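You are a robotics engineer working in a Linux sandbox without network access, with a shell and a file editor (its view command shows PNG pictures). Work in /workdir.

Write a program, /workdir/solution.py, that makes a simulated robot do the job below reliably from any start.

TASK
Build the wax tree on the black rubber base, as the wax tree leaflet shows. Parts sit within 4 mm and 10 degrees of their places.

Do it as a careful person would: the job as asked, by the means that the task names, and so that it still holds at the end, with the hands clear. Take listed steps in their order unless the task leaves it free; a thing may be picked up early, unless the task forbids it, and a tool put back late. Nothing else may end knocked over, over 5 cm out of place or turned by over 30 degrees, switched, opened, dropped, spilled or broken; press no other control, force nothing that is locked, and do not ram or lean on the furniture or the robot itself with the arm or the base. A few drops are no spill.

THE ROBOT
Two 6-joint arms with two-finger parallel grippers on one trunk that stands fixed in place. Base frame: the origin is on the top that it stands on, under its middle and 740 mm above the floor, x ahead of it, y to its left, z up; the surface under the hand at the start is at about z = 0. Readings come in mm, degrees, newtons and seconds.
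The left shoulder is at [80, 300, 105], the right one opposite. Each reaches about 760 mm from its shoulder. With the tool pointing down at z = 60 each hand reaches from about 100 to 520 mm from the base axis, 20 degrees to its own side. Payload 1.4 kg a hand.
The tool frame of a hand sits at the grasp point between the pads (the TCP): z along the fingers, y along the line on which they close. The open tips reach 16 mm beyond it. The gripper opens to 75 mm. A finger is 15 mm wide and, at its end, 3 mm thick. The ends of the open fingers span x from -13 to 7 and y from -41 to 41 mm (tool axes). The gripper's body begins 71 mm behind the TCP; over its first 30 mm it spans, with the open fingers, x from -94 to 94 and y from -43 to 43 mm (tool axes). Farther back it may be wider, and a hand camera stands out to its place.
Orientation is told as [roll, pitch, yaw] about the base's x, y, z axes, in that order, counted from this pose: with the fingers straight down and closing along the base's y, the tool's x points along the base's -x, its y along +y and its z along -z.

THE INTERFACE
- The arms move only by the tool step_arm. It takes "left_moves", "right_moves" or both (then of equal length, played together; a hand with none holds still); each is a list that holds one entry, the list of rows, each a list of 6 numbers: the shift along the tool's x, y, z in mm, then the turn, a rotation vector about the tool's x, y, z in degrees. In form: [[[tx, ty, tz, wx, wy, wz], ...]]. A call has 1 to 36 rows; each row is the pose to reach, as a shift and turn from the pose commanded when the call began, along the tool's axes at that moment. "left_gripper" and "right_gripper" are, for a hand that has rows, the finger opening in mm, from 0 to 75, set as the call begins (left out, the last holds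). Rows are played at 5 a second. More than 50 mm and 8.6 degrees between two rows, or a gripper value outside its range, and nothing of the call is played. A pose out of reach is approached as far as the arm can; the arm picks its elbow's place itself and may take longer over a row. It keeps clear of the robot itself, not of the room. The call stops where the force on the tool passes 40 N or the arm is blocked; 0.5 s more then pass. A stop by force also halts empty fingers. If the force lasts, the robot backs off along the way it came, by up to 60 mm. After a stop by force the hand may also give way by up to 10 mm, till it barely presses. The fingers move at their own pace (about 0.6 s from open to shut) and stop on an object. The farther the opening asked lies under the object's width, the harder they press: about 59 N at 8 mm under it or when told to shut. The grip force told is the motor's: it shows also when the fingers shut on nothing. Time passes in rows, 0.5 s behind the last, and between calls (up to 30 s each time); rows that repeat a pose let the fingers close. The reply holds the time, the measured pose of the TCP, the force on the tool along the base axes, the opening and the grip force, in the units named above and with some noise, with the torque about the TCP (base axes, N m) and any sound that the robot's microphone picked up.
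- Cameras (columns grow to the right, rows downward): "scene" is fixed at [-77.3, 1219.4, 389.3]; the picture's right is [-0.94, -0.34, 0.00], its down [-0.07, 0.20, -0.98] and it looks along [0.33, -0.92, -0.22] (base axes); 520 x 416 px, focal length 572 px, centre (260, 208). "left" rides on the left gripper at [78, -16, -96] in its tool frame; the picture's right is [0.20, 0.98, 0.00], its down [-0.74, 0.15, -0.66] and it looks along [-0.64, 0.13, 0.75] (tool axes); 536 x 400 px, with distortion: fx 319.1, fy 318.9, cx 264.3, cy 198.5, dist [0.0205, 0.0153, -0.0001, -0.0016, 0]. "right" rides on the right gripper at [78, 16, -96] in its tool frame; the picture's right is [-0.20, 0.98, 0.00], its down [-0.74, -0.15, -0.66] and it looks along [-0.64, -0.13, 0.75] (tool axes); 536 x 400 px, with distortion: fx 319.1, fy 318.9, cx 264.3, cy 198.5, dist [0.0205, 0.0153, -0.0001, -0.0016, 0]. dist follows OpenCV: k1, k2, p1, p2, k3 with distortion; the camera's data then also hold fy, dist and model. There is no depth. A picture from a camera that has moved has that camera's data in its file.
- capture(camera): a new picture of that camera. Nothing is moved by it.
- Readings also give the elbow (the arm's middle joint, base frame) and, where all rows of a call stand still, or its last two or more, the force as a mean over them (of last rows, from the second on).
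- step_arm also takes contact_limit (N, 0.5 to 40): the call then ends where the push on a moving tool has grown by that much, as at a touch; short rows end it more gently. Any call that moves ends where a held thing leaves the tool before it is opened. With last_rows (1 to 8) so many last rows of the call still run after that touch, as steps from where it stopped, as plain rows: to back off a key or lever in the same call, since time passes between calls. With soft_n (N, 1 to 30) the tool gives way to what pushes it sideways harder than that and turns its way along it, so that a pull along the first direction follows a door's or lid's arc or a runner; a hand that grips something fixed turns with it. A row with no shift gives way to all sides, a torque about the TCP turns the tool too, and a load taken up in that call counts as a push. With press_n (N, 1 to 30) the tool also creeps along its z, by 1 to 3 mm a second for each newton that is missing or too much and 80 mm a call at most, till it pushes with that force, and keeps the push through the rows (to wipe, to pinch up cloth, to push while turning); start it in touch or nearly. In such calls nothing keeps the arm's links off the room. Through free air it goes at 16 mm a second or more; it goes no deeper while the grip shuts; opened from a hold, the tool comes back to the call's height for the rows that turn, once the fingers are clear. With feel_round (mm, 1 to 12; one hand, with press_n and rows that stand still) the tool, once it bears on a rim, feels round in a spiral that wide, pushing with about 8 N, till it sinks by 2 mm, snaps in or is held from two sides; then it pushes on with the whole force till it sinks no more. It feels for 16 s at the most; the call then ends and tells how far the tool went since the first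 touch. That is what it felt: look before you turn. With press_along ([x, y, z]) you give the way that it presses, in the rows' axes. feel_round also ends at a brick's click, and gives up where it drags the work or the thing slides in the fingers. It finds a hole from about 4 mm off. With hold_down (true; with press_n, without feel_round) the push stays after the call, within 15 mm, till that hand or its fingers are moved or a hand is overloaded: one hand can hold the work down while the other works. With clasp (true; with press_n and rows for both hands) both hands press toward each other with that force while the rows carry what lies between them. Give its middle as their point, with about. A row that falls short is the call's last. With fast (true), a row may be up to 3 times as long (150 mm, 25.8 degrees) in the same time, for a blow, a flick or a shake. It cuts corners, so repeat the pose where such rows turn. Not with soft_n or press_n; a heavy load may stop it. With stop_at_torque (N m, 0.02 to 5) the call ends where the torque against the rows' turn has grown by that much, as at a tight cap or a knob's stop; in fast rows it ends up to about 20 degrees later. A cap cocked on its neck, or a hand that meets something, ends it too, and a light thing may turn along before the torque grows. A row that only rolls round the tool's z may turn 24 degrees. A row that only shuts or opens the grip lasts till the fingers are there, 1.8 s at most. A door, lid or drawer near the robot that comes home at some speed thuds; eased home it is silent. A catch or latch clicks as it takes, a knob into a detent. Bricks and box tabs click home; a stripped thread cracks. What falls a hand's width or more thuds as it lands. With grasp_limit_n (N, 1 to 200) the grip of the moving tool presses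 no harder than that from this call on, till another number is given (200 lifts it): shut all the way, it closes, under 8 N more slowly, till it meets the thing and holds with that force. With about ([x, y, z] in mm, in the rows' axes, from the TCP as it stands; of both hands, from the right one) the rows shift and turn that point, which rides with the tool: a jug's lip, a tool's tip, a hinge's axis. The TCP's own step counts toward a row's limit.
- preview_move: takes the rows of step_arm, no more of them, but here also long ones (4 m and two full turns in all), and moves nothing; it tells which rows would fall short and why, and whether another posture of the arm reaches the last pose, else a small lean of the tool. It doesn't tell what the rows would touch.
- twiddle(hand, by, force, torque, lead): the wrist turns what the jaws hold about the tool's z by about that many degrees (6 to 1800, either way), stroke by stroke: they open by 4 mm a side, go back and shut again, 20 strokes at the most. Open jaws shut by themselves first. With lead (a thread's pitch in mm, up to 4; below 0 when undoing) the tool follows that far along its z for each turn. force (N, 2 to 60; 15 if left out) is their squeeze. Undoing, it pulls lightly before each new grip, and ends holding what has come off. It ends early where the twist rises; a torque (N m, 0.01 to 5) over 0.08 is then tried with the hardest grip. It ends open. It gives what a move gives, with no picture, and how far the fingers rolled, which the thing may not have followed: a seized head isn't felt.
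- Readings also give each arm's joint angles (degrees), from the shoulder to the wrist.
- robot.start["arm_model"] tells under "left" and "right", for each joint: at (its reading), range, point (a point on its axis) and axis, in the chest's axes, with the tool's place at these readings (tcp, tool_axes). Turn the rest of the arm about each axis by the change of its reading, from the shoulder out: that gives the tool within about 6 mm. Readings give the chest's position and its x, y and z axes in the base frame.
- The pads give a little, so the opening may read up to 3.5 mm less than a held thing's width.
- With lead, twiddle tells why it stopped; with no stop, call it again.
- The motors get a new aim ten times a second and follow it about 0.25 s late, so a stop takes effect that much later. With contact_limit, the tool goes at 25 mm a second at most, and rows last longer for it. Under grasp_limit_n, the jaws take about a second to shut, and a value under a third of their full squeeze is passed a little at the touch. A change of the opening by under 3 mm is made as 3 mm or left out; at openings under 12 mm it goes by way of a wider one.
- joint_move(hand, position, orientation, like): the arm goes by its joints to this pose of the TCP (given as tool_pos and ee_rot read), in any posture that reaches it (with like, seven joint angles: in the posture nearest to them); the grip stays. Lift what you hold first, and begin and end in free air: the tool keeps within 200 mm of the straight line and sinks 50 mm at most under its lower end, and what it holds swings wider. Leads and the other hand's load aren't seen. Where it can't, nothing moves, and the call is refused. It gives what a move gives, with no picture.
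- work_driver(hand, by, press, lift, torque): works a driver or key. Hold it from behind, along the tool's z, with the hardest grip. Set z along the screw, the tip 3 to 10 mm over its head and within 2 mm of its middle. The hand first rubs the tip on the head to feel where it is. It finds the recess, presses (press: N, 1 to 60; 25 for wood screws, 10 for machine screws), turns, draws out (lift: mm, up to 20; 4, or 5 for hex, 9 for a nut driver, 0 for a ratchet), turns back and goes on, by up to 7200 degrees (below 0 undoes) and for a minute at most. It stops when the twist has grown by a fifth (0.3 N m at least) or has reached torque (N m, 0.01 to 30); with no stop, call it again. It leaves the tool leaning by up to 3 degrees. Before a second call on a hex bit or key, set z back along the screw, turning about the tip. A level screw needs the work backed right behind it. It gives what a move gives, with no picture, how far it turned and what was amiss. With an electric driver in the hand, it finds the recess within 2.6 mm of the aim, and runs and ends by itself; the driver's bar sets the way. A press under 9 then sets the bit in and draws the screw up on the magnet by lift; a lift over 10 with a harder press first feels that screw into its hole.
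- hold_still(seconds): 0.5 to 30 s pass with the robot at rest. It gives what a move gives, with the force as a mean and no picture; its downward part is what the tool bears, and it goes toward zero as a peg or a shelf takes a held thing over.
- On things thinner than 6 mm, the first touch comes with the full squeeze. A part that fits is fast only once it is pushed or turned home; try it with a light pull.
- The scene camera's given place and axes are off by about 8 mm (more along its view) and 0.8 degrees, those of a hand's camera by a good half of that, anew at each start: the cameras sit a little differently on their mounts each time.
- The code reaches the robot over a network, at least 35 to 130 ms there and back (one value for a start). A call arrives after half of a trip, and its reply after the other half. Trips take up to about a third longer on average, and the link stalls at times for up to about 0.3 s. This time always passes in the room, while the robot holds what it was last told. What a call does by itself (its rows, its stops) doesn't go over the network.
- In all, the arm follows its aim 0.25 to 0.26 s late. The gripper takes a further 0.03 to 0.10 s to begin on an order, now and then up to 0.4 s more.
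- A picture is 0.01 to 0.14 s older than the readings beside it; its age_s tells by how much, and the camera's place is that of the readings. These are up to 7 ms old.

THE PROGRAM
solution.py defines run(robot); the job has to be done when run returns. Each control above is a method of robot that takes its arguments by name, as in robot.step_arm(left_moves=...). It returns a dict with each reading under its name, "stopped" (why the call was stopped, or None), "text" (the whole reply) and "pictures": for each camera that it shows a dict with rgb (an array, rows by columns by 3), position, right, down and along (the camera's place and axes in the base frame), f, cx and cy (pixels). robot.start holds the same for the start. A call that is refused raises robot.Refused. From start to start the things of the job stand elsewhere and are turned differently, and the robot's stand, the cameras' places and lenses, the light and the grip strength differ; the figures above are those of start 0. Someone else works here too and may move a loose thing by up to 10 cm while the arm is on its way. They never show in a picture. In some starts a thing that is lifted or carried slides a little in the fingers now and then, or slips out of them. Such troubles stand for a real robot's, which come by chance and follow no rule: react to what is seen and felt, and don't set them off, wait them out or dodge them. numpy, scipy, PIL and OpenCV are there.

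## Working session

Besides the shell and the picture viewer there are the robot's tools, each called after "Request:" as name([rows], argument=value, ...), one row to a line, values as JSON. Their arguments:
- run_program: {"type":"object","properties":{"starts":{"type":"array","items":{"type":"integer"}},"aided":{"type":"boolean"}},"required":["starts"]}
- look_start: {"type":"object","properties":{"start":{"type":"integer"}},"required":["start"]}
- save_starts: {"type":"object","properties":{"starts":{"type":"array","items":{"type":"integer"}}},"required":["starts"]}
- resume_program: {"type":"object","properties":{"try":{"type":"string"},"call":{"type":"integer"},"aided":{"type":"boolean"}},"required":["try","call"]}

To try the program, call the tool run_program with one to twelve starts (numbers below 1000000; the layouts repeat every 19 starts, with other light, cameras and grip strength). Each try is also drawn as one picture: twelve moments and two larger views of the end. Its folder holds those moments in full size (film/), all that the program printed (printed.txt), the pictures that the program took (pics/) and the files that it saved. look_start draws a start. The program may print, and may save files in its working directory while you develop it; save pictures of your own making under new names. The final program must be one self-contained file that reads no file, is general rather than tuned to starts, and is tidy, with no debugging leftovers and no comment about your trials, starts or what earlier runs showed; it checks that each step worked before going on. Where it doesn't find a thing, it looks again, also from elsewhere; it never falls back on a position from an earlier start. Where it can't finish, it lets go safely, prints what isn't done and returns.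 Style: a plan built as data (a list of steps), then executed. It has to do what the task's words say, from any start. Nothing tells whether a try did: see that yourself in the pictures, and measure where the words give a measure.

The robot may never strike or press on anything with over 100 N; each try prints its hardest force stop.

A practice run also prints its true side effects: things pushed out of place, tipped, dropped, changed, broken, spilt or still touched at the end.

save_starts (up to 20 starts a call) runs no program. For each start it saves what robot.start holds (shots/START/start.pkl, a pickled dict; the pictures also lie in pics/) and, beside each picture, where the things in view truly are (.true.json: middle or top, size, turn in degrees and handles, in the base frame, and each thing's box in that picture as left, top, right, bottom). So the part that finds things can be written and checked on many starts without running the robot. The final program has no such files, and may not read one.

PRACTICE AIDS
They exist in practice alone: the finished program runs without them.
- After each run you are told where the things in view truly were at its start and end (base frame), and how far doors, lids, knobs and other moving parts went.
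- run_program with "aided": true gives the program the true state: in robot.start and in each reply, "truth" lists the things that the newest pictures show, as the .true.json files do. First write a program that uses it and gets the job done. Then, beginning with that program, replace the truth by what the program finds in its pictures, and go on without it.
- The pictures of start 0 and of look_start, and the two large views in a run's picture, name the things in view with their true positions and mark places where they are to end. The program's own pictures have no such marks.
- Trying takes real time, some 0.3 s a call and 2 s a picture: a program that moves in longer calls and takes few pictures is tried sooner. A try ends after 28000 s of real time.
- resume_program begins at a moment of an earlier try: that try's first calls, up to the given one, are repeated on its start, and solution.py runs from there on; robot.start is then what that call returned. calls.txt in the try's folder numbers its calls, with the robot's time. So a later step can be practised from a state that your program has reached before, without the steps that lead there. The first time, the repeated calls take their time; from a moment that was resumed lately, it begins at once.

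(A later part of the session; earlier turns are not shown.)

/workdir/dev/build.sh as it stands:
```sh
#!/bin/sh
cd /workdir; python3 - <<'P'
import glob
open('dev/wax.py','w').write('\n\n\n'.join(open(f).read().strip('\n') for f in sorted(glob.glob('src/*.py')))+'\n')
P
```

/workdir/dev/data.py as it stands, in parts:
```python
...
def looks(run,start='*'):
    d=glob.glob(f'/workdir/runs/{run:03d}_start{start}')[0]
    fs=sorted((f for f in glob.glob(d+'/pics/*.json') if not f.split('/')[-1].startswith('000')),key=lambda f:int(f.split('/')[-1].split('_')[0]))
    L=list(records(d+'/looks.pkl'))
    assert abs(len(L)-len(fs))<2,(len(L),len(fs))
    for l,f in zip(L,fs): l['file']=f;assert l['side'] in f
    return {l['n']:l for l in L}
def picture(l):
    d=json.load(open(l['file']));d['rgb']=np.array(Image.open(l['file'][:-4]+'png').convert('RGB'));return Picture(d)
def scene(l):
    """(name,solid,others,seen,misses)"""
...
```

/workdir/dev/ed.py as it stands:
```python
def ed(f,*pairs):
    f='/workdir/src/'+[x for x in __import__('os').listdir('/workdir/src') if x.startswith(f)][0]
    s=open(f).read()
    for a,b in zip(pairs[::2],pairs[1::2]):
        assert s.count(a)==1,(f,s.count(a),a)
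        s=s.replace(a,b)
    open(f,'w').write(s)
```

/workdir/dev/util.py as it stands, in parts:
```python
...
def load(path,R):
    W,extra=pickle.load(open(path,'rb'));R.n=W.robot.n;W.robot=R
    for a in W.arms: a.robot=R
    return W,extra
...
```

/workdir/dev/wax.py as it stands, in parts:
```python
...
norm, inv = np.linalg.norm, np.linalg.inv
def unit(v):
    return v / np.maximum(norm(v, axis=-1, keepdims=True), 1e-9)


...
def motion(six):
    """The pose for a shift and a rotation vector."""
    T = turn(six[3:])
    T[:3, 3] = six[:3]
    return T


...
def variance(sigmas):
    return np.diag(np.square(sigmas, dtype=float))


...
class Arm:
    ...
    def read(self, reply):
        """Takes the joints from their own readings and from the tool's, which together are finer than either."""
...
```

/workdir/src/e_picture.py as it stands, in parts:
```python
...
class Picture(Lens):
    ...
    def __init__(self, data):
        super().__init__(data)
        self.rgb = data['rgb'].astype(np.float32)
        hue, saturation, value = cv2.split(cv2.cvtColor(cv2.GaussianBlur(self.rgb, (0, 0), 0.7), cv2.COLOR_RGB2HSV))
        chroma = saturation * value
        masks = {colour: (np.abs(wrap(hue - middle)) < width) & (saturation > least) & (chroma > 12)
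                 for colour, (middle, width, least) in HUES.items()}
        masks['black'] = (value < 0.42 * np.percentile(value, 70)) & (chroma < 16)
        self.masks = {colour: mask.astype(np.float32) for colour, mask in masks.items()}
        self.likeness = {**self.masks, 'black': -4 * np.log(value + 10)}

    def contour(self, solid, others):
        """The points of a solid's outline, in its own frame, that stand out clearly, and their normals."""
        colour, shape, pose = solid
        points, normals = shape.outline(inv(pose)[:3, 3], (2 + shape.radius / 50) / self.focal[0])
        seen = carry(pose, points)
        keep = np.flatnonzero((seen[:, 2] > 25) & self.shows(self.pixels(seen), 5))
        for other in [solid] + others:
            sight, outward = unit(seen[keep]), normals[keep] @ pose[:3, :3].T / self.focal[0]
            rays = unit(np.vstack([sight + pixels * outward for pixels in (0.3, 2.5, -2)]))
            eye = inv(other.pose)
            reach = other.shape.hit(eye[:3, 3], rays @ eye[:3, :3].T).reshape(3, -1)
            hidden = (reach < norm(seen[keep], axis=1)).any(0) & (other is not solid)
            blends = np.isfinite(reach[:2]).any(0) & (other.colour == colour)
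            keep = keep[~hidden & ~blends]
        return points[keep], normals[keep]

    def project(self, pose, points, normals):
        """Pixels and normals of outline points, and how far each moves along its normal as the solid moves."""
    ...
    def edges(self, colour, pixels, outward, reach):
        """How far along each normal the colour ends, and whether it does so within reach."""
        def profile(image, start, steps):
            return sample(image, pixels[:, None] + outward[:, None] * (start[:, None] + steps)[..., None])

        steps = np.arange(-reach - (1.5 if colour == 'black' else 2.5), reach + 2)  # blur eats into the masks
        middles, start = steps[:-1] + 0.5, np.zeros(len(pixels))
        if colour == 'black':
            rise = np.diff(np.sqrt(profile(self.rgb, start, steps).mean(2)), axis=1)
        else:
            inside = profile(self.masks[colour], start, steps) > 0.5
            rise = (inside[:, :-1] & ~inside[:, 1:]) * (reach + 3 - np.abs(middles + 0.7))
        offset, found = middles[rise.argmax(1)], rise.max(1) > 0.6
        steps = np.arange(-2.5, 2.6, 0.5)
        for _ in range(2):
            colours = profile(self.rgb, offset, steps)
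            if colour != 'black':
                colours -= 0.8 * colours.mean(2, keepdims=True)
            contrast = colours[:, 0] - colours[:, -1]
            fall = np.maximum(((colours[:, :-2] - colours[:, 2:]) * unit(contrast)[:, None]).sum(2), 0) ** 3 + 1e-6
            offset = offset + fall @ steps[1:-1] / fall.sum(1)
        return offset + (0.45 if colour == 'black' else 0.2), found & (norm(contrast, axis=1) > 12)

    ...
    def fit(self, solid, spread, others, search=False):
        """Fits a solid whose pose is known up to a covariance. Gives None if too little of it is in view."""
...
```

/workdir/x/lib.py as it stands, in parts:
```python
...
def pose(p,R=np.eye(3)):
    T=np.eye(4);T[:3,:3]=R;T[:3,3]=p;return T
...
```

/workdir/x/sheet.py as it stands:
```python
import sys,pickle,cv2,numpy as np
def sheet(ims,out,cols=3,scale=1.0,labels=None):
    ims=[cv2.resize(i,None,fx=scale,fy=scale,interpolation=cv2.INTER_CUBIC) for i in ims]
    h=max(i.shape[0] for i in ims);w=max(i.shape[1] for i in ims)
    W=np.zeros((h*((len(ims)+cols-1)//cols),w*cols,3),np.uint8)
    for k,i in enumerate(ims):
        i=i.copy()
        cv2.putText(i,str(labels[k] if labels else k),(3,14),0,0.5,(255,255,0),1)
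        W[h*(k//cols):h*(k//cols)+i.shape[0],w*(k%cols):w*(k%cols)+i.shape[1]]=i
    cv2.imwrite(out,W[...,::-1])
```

View /workdir/v/a.png

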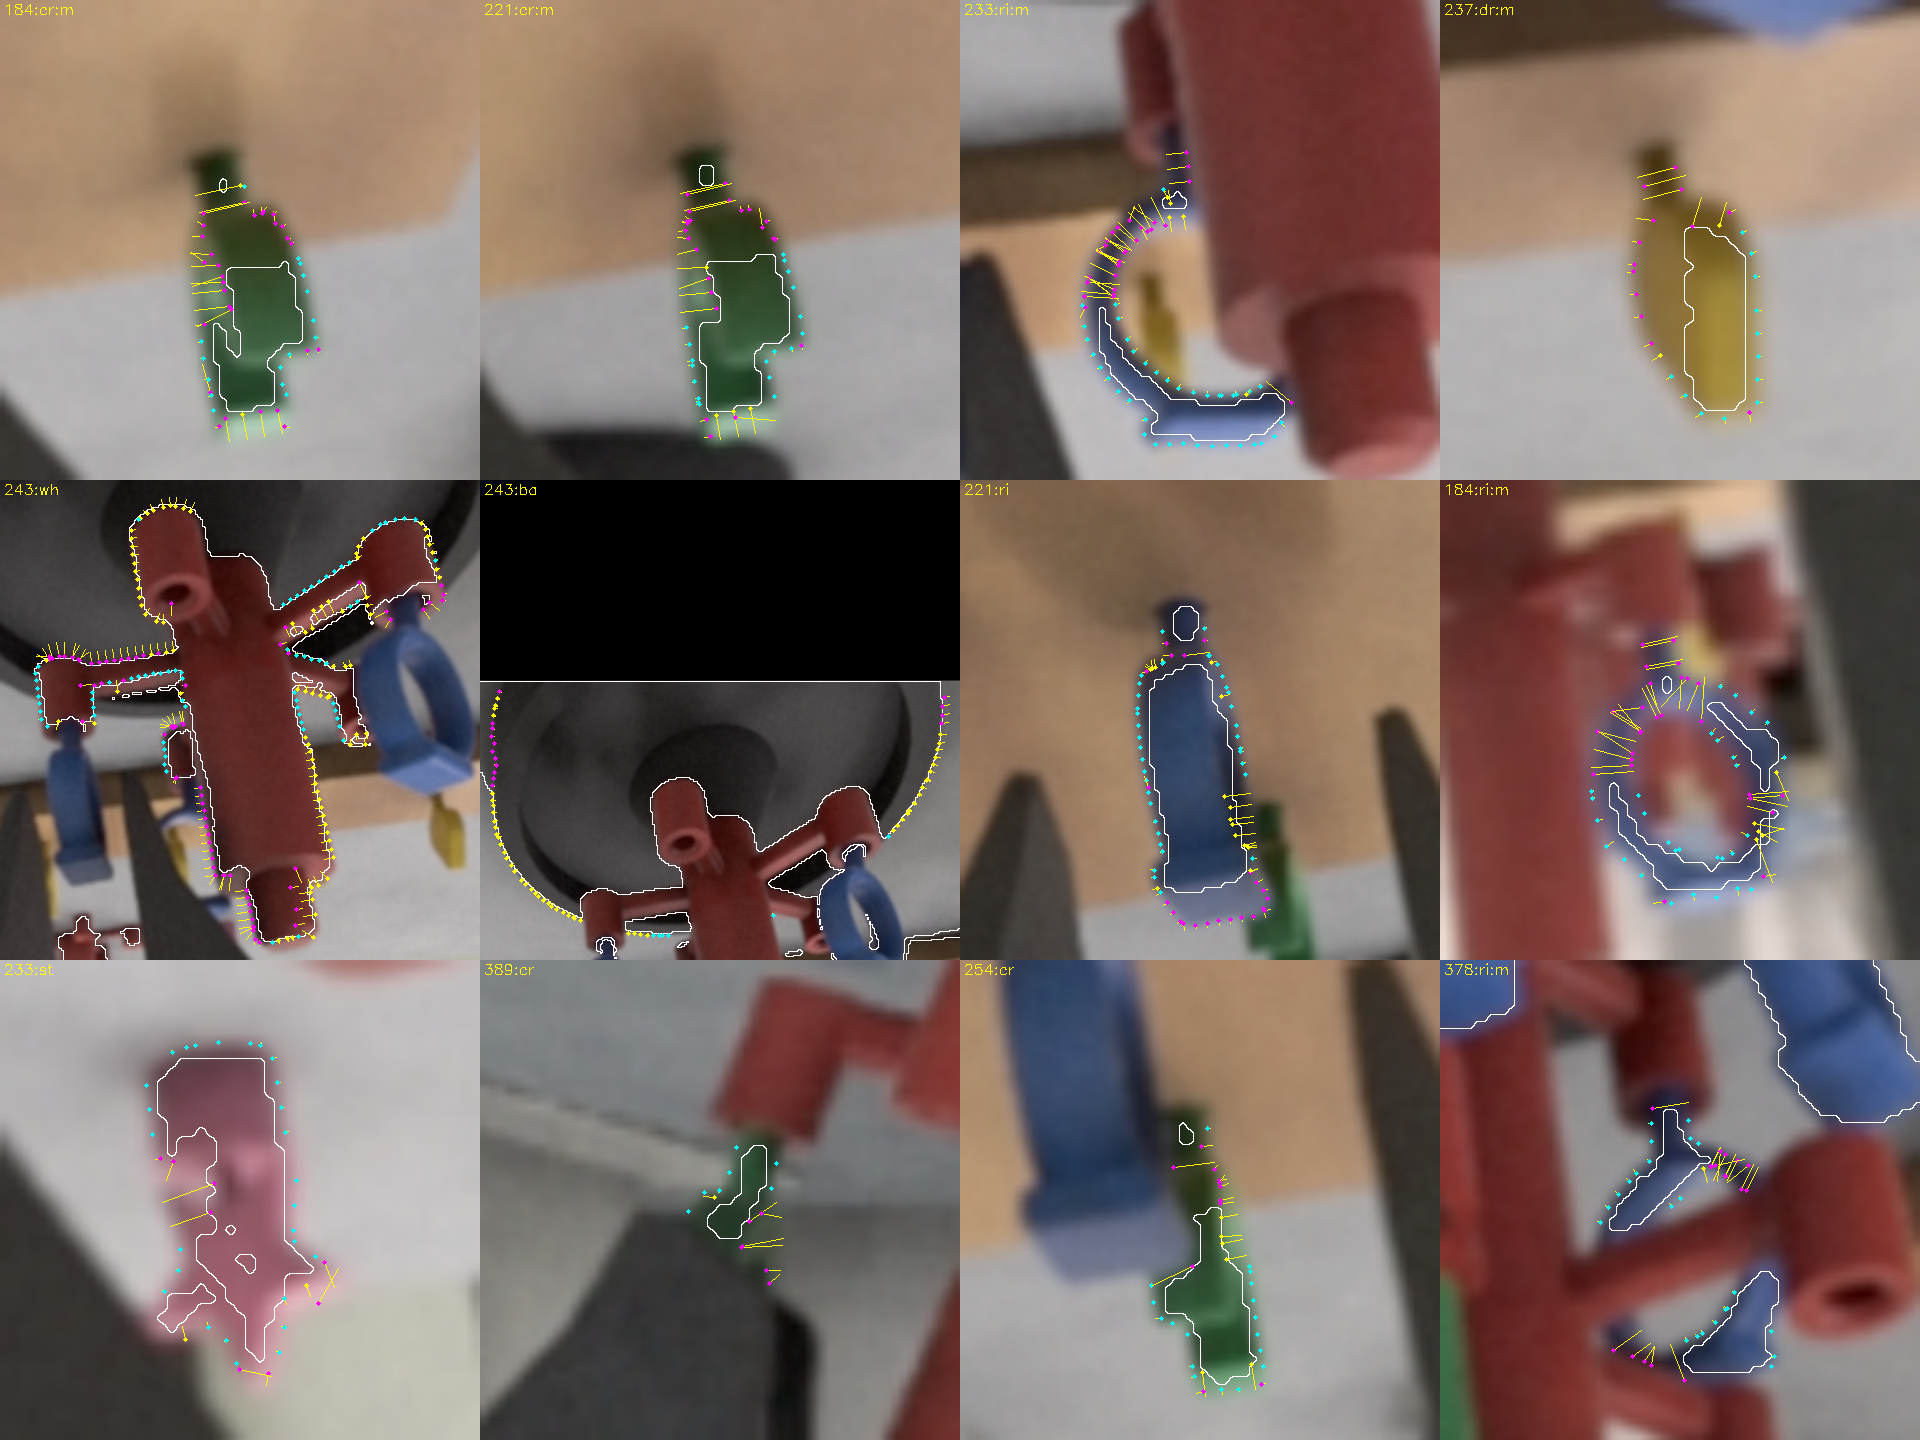

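```bash
cd /workdir/dev && cat > t4.py <<'E'
from util import *
ims=[]
for i in range(19):
    s=pickle.load(open(f'../shots/{i}/start.pkl','rb'))
    for c in 'left','right':
        im=s['pictures'][c]['rgb'];ims.append(im[::-1,::-1].copy())
        f=im.reshape(-1,3).astype(float);v=f.max(1);g=f[(v-f.min(1)<.25*v)&(v<245)]
        m=np.median(g/g.mean(1,keepdims=True),0);print(i,c[0],m,end='; ')
    print()
sheet(ims,'../v/a.png',7,.5)
E
python3 t4.py
```

```text
0 l [0.97 1.03 1.  ]; 0 r [0.98 1.03 0.99]; 
1 l [0.98 1.   1.01]; 1 r [1.03 0.99 0.98]; 
2 l [1.01 1.01 0.98]; 2 r [1.01 1.02 0.97]; 
3 l [1.05 1.03 0.92]; 3 r [1.06 1.02 0.91]; 
4 l [0.98 1.01 1.01]; 4 r [0.99 1.02 0.99]; 
5 l [1.03 1.04 0.93]; 5 r [1.06 1.02 0.91]; 
6 l [1.01 1.01 0.98]; 6 r [0.97 1.02 1.  ]; 
7 l [0.99 1.01 1.  ]; 7 r [1.04 1.   0.97]; 
8 l [0.99 1.01 1.01]; 8 r [0.98 1.02 1.  ]; 
9 l [1.02 1.   0.98]; 9 r [0.99 1.01 1.  ]; 
10 l [1.06 1.01 0.93]; 10 r [1.02 1.02 0.96]; 
11 l [1.03 1.01 0.95]; 11 r [1.01 1.01 0.98]; 
12 l [1.04 1.03 0.92]; 12 r [1.04 1.02 0.93]; 
13 l [0.97 1.   1.03]; 13 r [1.01 1.01 0.98]; 
14 l [0.99 1.02 0.99]; 14 r [1.   1.01 0.98]; 
15 l [1.02 1.01 0.97]; 15 r [1.01 1.01 0.98]; 
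16 l [0.98 1.03 0.99]; 16 r [1.05 1.01 0.93]; 
17 l [0.95 0.99 1.06]; 17 r [1.01 0.99 0.99]; 
18 l [1.03 0.99 0.98]; 18 r [1.   1.01 0.99]; 
```

View /workdir/v/a.png

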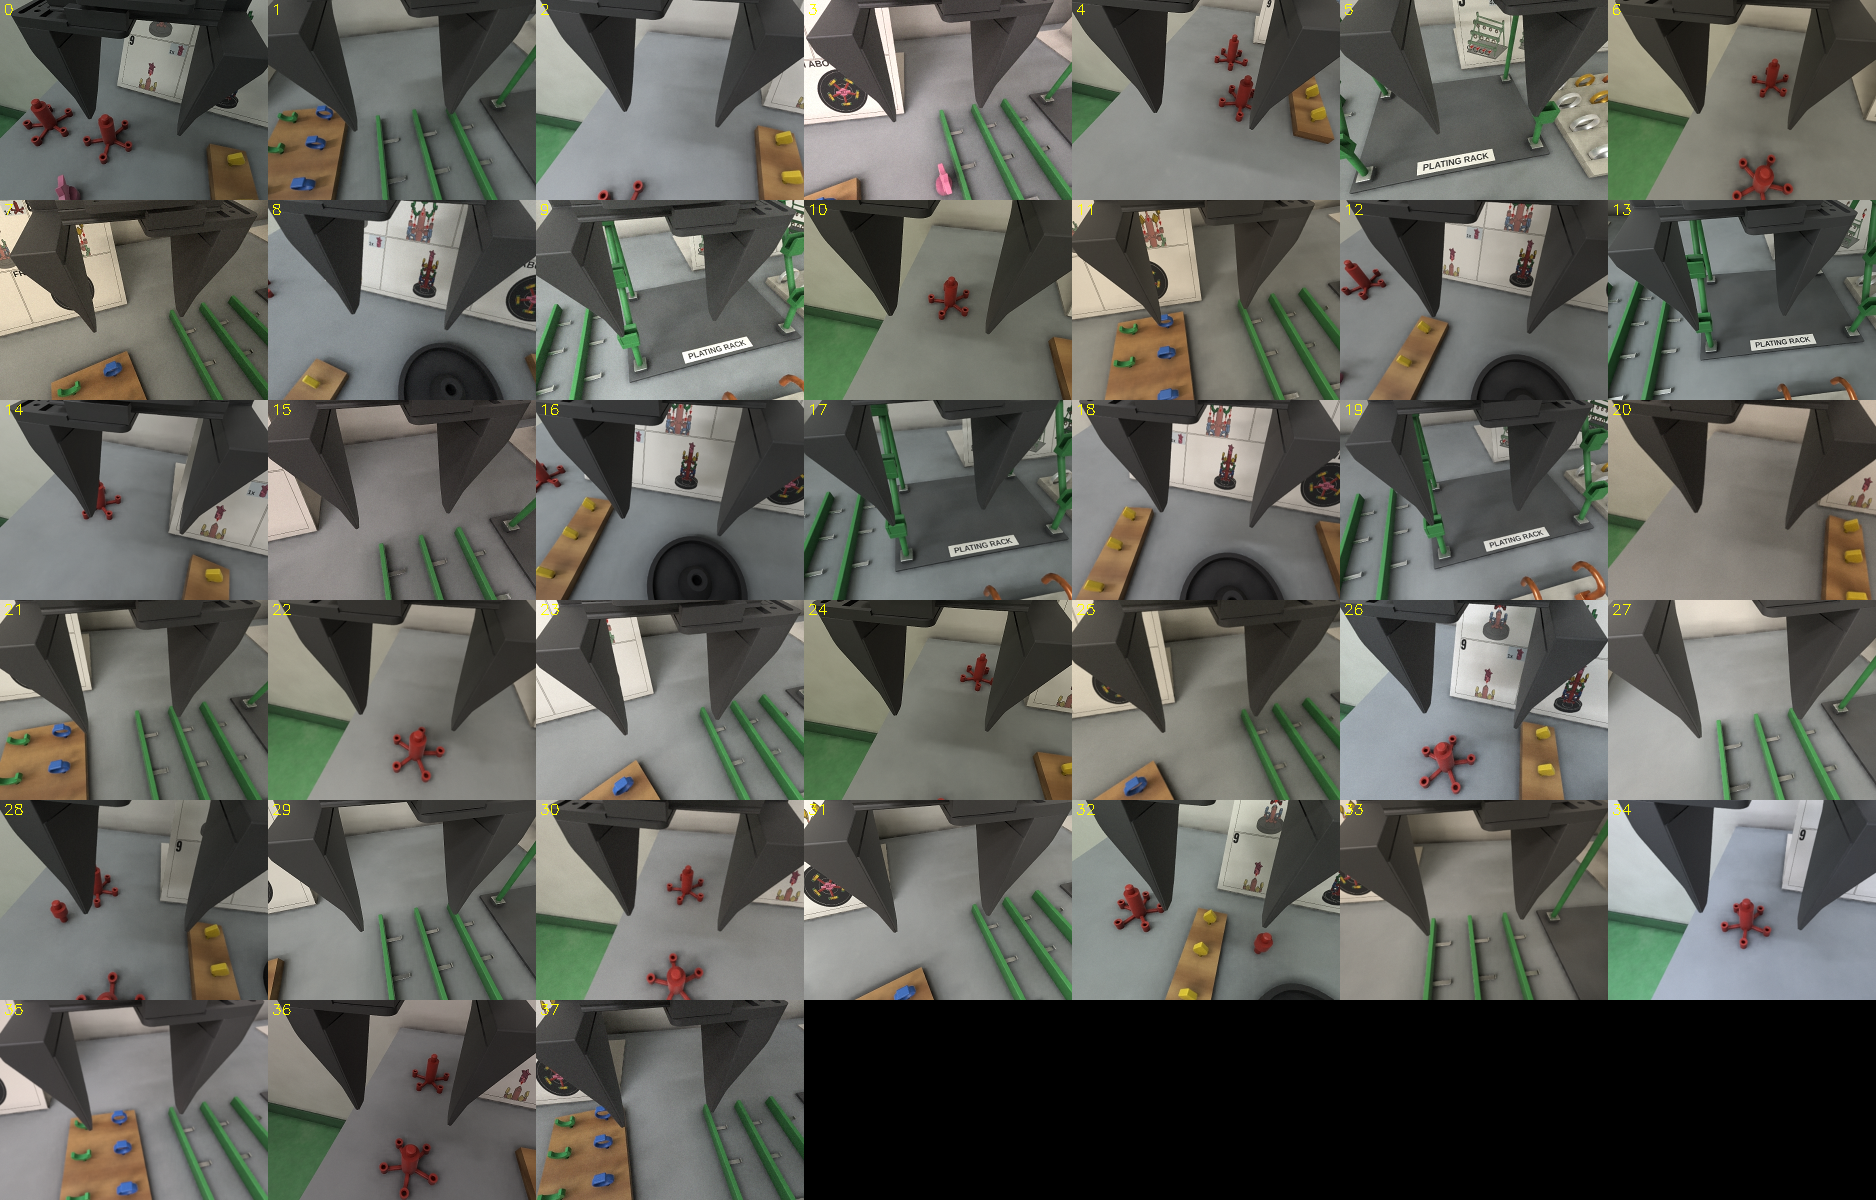

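```bash
cd /workdir/dev && cat > ev.py <<'E'
from data import *
import collections
stat=collections.defaultdict(list);bad=[]
rng=np.random.default_rng(0)
for a in sys.argv[2:]:
  r=a.split(':');L=looks(int(r[0]),*r[1:])
  for n in list(L)[::int(sys.argv[1])]:
    l=L[n];p=picture(l)
    for nm,s,o,seen,mis in scene(l):
        d=norm(s.pose[:3,3])
        if d>330: continue
        sg=np.array([.4,.4,.4,1,1,2]);f=p.fit(s._replace(pose=s.pose@motion(sg*rng.normal(size=6))),variance(sg),o)
        if f and f.count>.8*319/d*s.shape.radius:
            P,N=p.contour(s,o);px,out,_=p.project(f.pose,P,N);off,fd=p.edges(s.colour,px,out,2);g=fd&(abs(off)<1.5)
            if g.sum()>3: stat[a,nm,l['side']].append((f.share,off[g].mean(),off[g].std()))
            if f.share<.6: bad.append(f'{a} {n}:{nm[:2]}({f.share:.2f})')
for k in sorted(stat):
    v=np.array(stat[k]);print(k,len(v),'share %.2f low %.2f bias %.2f sd %.2f'%(v[:,0].mean(),(v[:,0]<.7).mean(),v[:,1].mean(),v[:,2].mean()))
print(len(bad),bad[:40])
E
export OMP_NUM_THREADS=1 OPENBLAS_NUM_THREADS=1; python3 ev.py 3 17
cat > e1.py <<'E'
from ed import ed
s=open('../src/e_picture.py').read()
a=s.index('HUES =');b=s.index('Solid =')
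s=s[:a]+'''COLOURS = {  # the hues at which a likeness sets in, is full, wanes and ends; the saturations at which it sets in and is full
    'red': ((338, 348, 369, 380), (0.15, 0.5)), 'pink': ((285, 315, 345, 356), (0.07, 0.3)),
    'yellow': ((33, 43, 62, 80), (0.15, 0.55)), 'green': ((60, 95, 155, 185), (0.07, 0.33)),
    'blue': ((180, 205, 245, 300), (0.12, 0.4))}

'''+s[b:]
a=s.index("        self.rgb = data");b=s.index("    def contour")
s=s[:a]+'''        tints = unit(data['rgb'][::8, ::8].reshape(-1, 3) + 1.0) * 3 ** 0.5
        greys = tints[np.argsort(np.ptp(tints, axis=1))[:len(tints) * 3 // 4]]
        self.rgb = (data['rgb'] / np.median(greys, axis=0)).astype(np.float32)
        hue, saturation, value = cv2.split(cv2.cvtColor(cv2.GaussianBlur(self.rgb, (0, 0), 0.7), cv2.COLOR_RGB2HSV))
        chroma = saturation * value
        self.likeness = {'black': -4 * np.log(value + 10)}
        self.masks = {'black': np.float32((value < 0.42 * np.percentile(value[::4, ::4], 70)) & (chroma < 16))}
        for colour, (hues, (pale, full)) in COLOURS.items():
            by_hue = np.interp(range(361), hues, (0, 1, 1, 0), period=360).astype(np.float32)[hue.astype(int)]
            self.likeness[colour] = by_hue * np.clip((chroma / (value + 8) - pale) / (full - pale), 0, 1)
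            self.masks[colour] = np.float32(self.likeness[colour] > 0.55)

'''+s[b:]
a=s.index("        steps = np.arange(-reach - (");b=s.index("        steps = np.arange(-2.5")
s=s[:a]+'''        steps = np.arange(-reach - 2, reach + 2.1, 0.5)
        middles, start = steps[2:-2], np.zeros(len(pixels))
        if colour == 'black':
            inside = -np.sqrt(profile(self.rgb, start, steps).mean(2)) / 5
        else:
            inside = profile(self.likeness[colour], start, steps)
        drop = inside[:, :-4] - inside[:, 4:]
        offset, found = middles[(drop * (2 * reach + 1 - np.abs(middles))).argmax(1)], drop.max(1) > 0.18
'''+s[b:]
open('../src/e_picture.py','w').write(s)
E
python3 e1.py; sh build.sh; python3 ev.py 3 17; python3 data.py 17 184:cr:m 221:cr:m 233:ri:m 237:dr:m 237:wh 237:ba 221:ri 184:ri:m 233:st 389:cr 254:cr 378:ri:m
```

```text
('17', 'base', 'left') 8 share 0.99 low 0.00 bias 0.05 sd 0.20
('17', 'base', 'right') 8 share 0.91 low 0.00 bias -0.04 sd 0.29
('17', 'button', 'left') 7 share 0.98 low 0.00 bias 0.05 sd 0.27
('17', 'button', 'right') 1 share 0.83 low 0.00 bias 0.01 sd 0.36
('17', 'crescent', 'left') 19 share 0.97 low 0.00 bias -0.04 sd 0.28
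('17', 'crescent', 'right') 50 share 0.87 low 0.14 bias -0.11 sd 0.30
('17', 'drop', 'left') 25 share 0.99 low 0.00 bias -0.00 sd 0.22
('17', 'drop', 'right') 25 share 0.81 low 0.16 bias -0.24 sd 0.26
('17', 'ring', 'left') 27 share 0.95 low 0.00 bias 0.03 sd 0.28
('17', 'ring', 'right') 92 share 0.88 low 0.11 bias -0.08 sd 0.30
('17', 'star', 'left') 2 share 0.99 low 0.00 bias 0.07 sd 0.31
('17', 'wheel', 'left') 22 share 0.95 low 0.00 bias -0.00 sd 0.32
('17', 'wheel', 'right') 22 share 0.82 low 0.09 bias 0.08 sd 0.47
14 ['17 171:wh(0.54)', '17 171:dr(0.50)', '17 184:cr(0.58)', '17 184:ri(0.54)', '17 184:cr(0.42)', '17 217:cr(0.53)', '17 230:dr(0.56)', '17 240:dr(0.48)', '17 240:ri(0.41)', '17 290:cr(0.47)', '17 308:wh(0.50)', '17 308:ri(0.03)', '17 375:ri(0.52)', '17 385:ri(0.21)']
('17', 'base', 'left') 8 share 0.99 low 0.00 bias 0.05 sd 0.17
('17', 'base', 'right') 8 share 0.93 low 0.00 bias -0.02 sd 0.29
('17', 'button', 'left') 7 share 0.99 low 0.00 bias 0.07 sd 0.25
('17', 'button', 'right') 1 share 0.93 low 0.00 bias 0.10 sd 0.44
('17', 'crescent', 'left') 19 share 0.99 low 0.00 bias 0.00 sd 0.27
('17', 'crescent', 'right') 50 share 0.98 low 0.00 bias -0.05 sd 0.27
('17', 'drop', 'left') 25 share 1.00 low 0.00 bias -0.00 sd 0.22
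('17', 'drop', 'right') 25 share 0.98 low 0.00 bias -0.18 sd 0.23
('17', 'ring', 'left') 27 share 0.97 low 0.00 bias 0.04 sd 0.28
('17', 'ring', 'right') 93 share 0.93 low 0.02 bias -0.04 sd 0.31
('17', 'star', 'left') 2 share 0.99 low 0.00 bias 0.10 sd 0.31
('17', 'wheel', 'left') 22 share 0.97 low 0.00 bias 0.01 sd 0.31
('17', 'wheel', 'right') 22 share 0.90 low 0.00 bias 0.11 sd 0.45
1 ['17 308:ri(0.02)']
```

View /workdir/v/a.png

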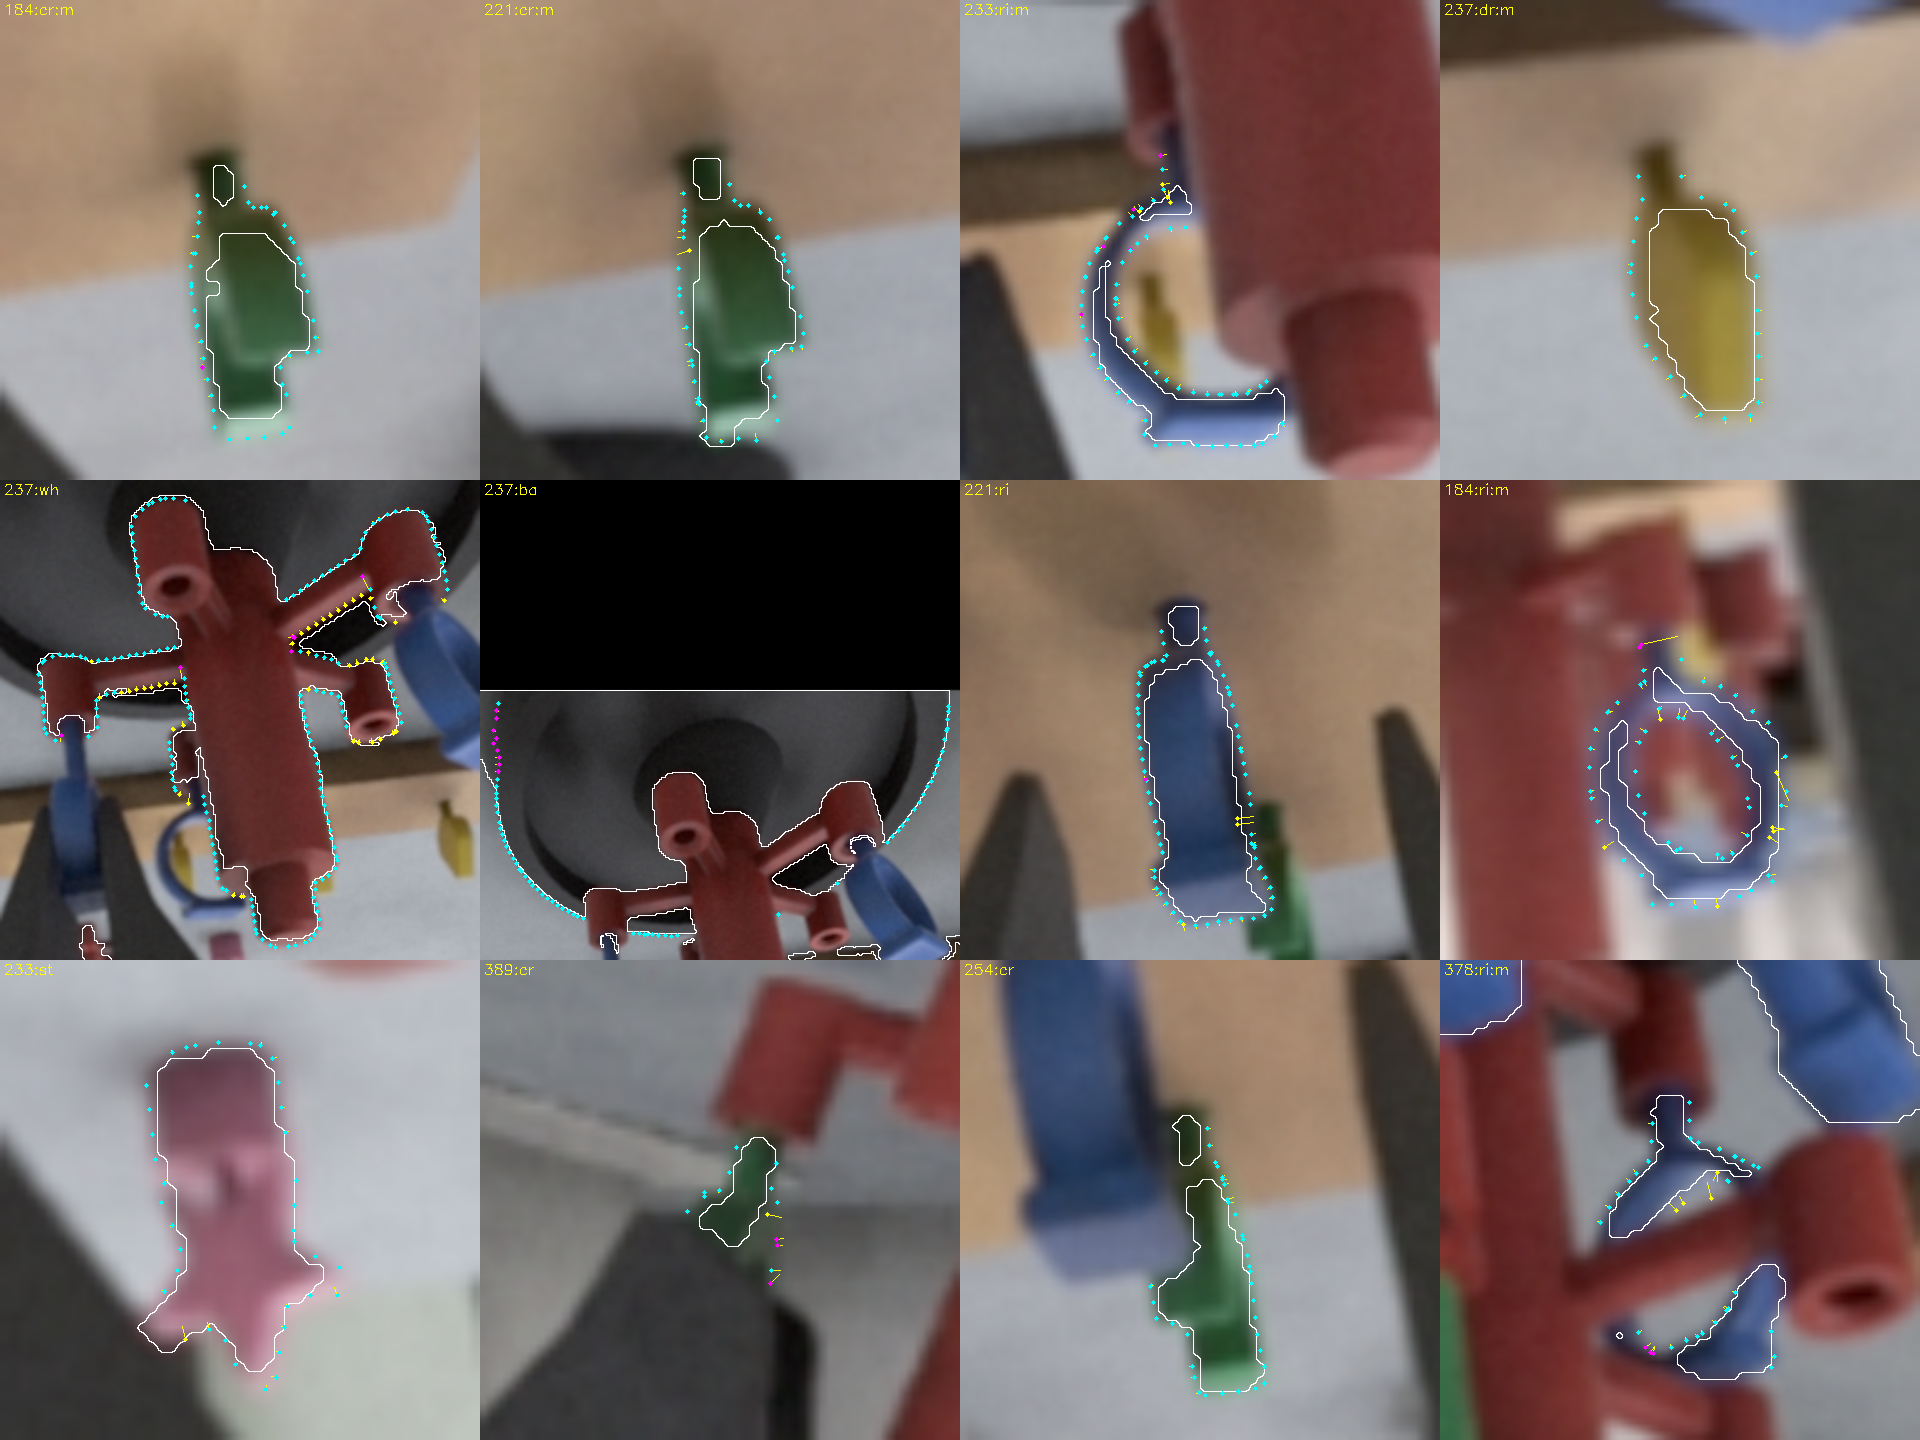

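```bash
cd /workdir/dev && export OMP_NUM_THREADS=1 OPENBLAS_NUM_THREADS=1; cp ../src/e_picture.py /tmp/e0.py
for v in "1.6 0.8" "2.2 0.8" "2.2 0.5" "1.6 0.5"; do set -- $v; cp /tmp/e0.py ../src/e_picture.py; python3 - <<E
from ed import ed
ed('e_',"            colours = profile(self.rgb, offset, steps)\n","            colours = profile(self.rgb, offset, steps)\n            level = colours.mean((1, 2), keepdims=True) + 1\n            colours = (colours / level) ** $1 * level / $1\n","colours -= 0.8 *","colours -= $2 *","(0.45 if colour == 'black' else 0.2)","0")
E
sh build.sh; echo $v; python3 ev.py 3 17 | grep -v 'star\|button'; done; cp /tmp/e0.py ../src/e_picture.py
```

```text
1.6 0.8
('17', 'base', 'left') 8 share 0.99 low 0.00 bias -0.07 sd 0.18
('17', 'base', 'right') 8 share 0.93 low 0.00 bias -0.11 sd 0.30
('17', 'crescent', 'left') 19 share 0.98 low 0.00 bias 0.04 sd 0.30
('17', 'crescent', 'right') 50 share 0.98 low 0.00 bias -0.01 sd 0.27
('17', 'drop', 'left') 25 share 0.94 low 0.00 bias -0.16 sd 0.25
('17', 'drop', 'right') 25 share 0.93 low 0.00 bias -0.11 sd 0.27
('17', 'ring', 'left') 27 share 0.96 low 0.00 bias -0.02 sd 0.31
('17', 'ring', 'right') 93 share 0.92 low 0.02 bias -0.10 sd 0.31
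('17', 'wheel', 'left') 22 share 0.95 low 0.00 bias -0.00 sd 0.32
('17', 'wheel', 'right') 22 share 0.94 low 0.00 bias 0.03 sd 0.35
1 ['17 308:ri(0.02)']
2.2 0.8
('17', 'base', 'left') 8 share 0.99 low 0.00 bias -0.03 sd 0.18
('17', 'base', 'right') 8 share 0.93 low 0.00 bias -0.05 sd 0.31
('17', 'crescent', 'left') 19 share 0.96 low 0.00 bias 0.21 sd 0.33
('17', 'crescent', 'right') 50 share 0.97 low 0.00 bias 0.14 sd 0.31
('17', 'drop', 'left') 25 share 0.91 low 0.00 bias -0.16 sd 0.30
('17', 'drop', 'right') 25 share 0.92 low 0.00 bias 0.04 sd 0.33
('17', 'ring', 'left') 27 share 0.91 low 0.04 bias 0.02 sd 0.41
('17', 'ring', 'right') 93 share 0.89 low 0.04 bias -0.03 sd 0.37
('17', 'wheel', 'left') 22 share 0.91 low 0.00 bias 0.11 sd 0.39
('17', 'wheel', 'right') 22 share 0.91 low 0.00 bias 0.08 sd 0.41
2 ['17 308:ri(0.03)', '17 375:ri(0.52)']
2.2 0.5
('17', 'base', 'left') 8 share 0.99 low 0.00 bias -0.03 sd 0.18
('17', 'base', 'right') 8 share 0.93 low 0.00 bias -0.05 sd 0.31
('17', 'crescent', 'left') 19 share 0.97 low 0.00 bias 0.18 sd 0.31
('17', 'crescent', 'right') 50 share 0.97 low 0.00 bias 0.05 sd 0.31
('17', 'drop', 'left') 25 share 0.93 low 0.00 bias -0.12 sd 0.31
('17', 'drop', 'right') 25 share 0.95 low 0.00 bias 0.01 sd 0.29
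('17', 'ring', 'left') 27 share 0.92 low 0.00 bias 0.03 sd 0.37
('17', 'ring', 'right') 93 share 0.91 low 0.02 bias -0.07 sd 0.33
('17', 'wheel', 'left') 22 share 0.91 low 0.00 bias 0.05 sd 0.38
('17', 'wheel', 'right') 22 share 0.92 low 0.00 bias 0.01 sd 0.39
1 ['17 308:ri(0.02)']
1.6 0.5
('17', 'base', 'left') 8 share 0.99 low 0.00 bias -0.07 sd 0.18
('17', 'base', 'right') 8 share 0.93 low 0.00 bias -0.11 sd 0.30
('17', 'crescent', 'left') 19 share 0.99 low 0.00 bias 0.04 sd 0.28
('17', 'crescent', 'right') 50 share 0.96 low 0.00 bias -0.09 sd 0.29
('17', 'drop', 'left') 25 share 0.97 low 0.00 bias -0.11 sd 0.26
('17', 'drop', 'right') 25 share 0.96 low 0.00 bias -0.12 sd 0.26
('17', 'ring', 'left') 27 share 0.95 low 0.00 bias 0.01 sd 0.32
('17', 'ring', 'right') 93 share 0.92 low 0.02 bias -0.11 sd 0.29
('17', 'wheel', 'left') 22 share 0.94 low 0.00 bias -0.03 sd 0.35
('17', 'wheel', 'right') 22 share 0.93 low 0.00 bias -0.02 sd 0.38
1 ['17 308:ri(0.02)']
```

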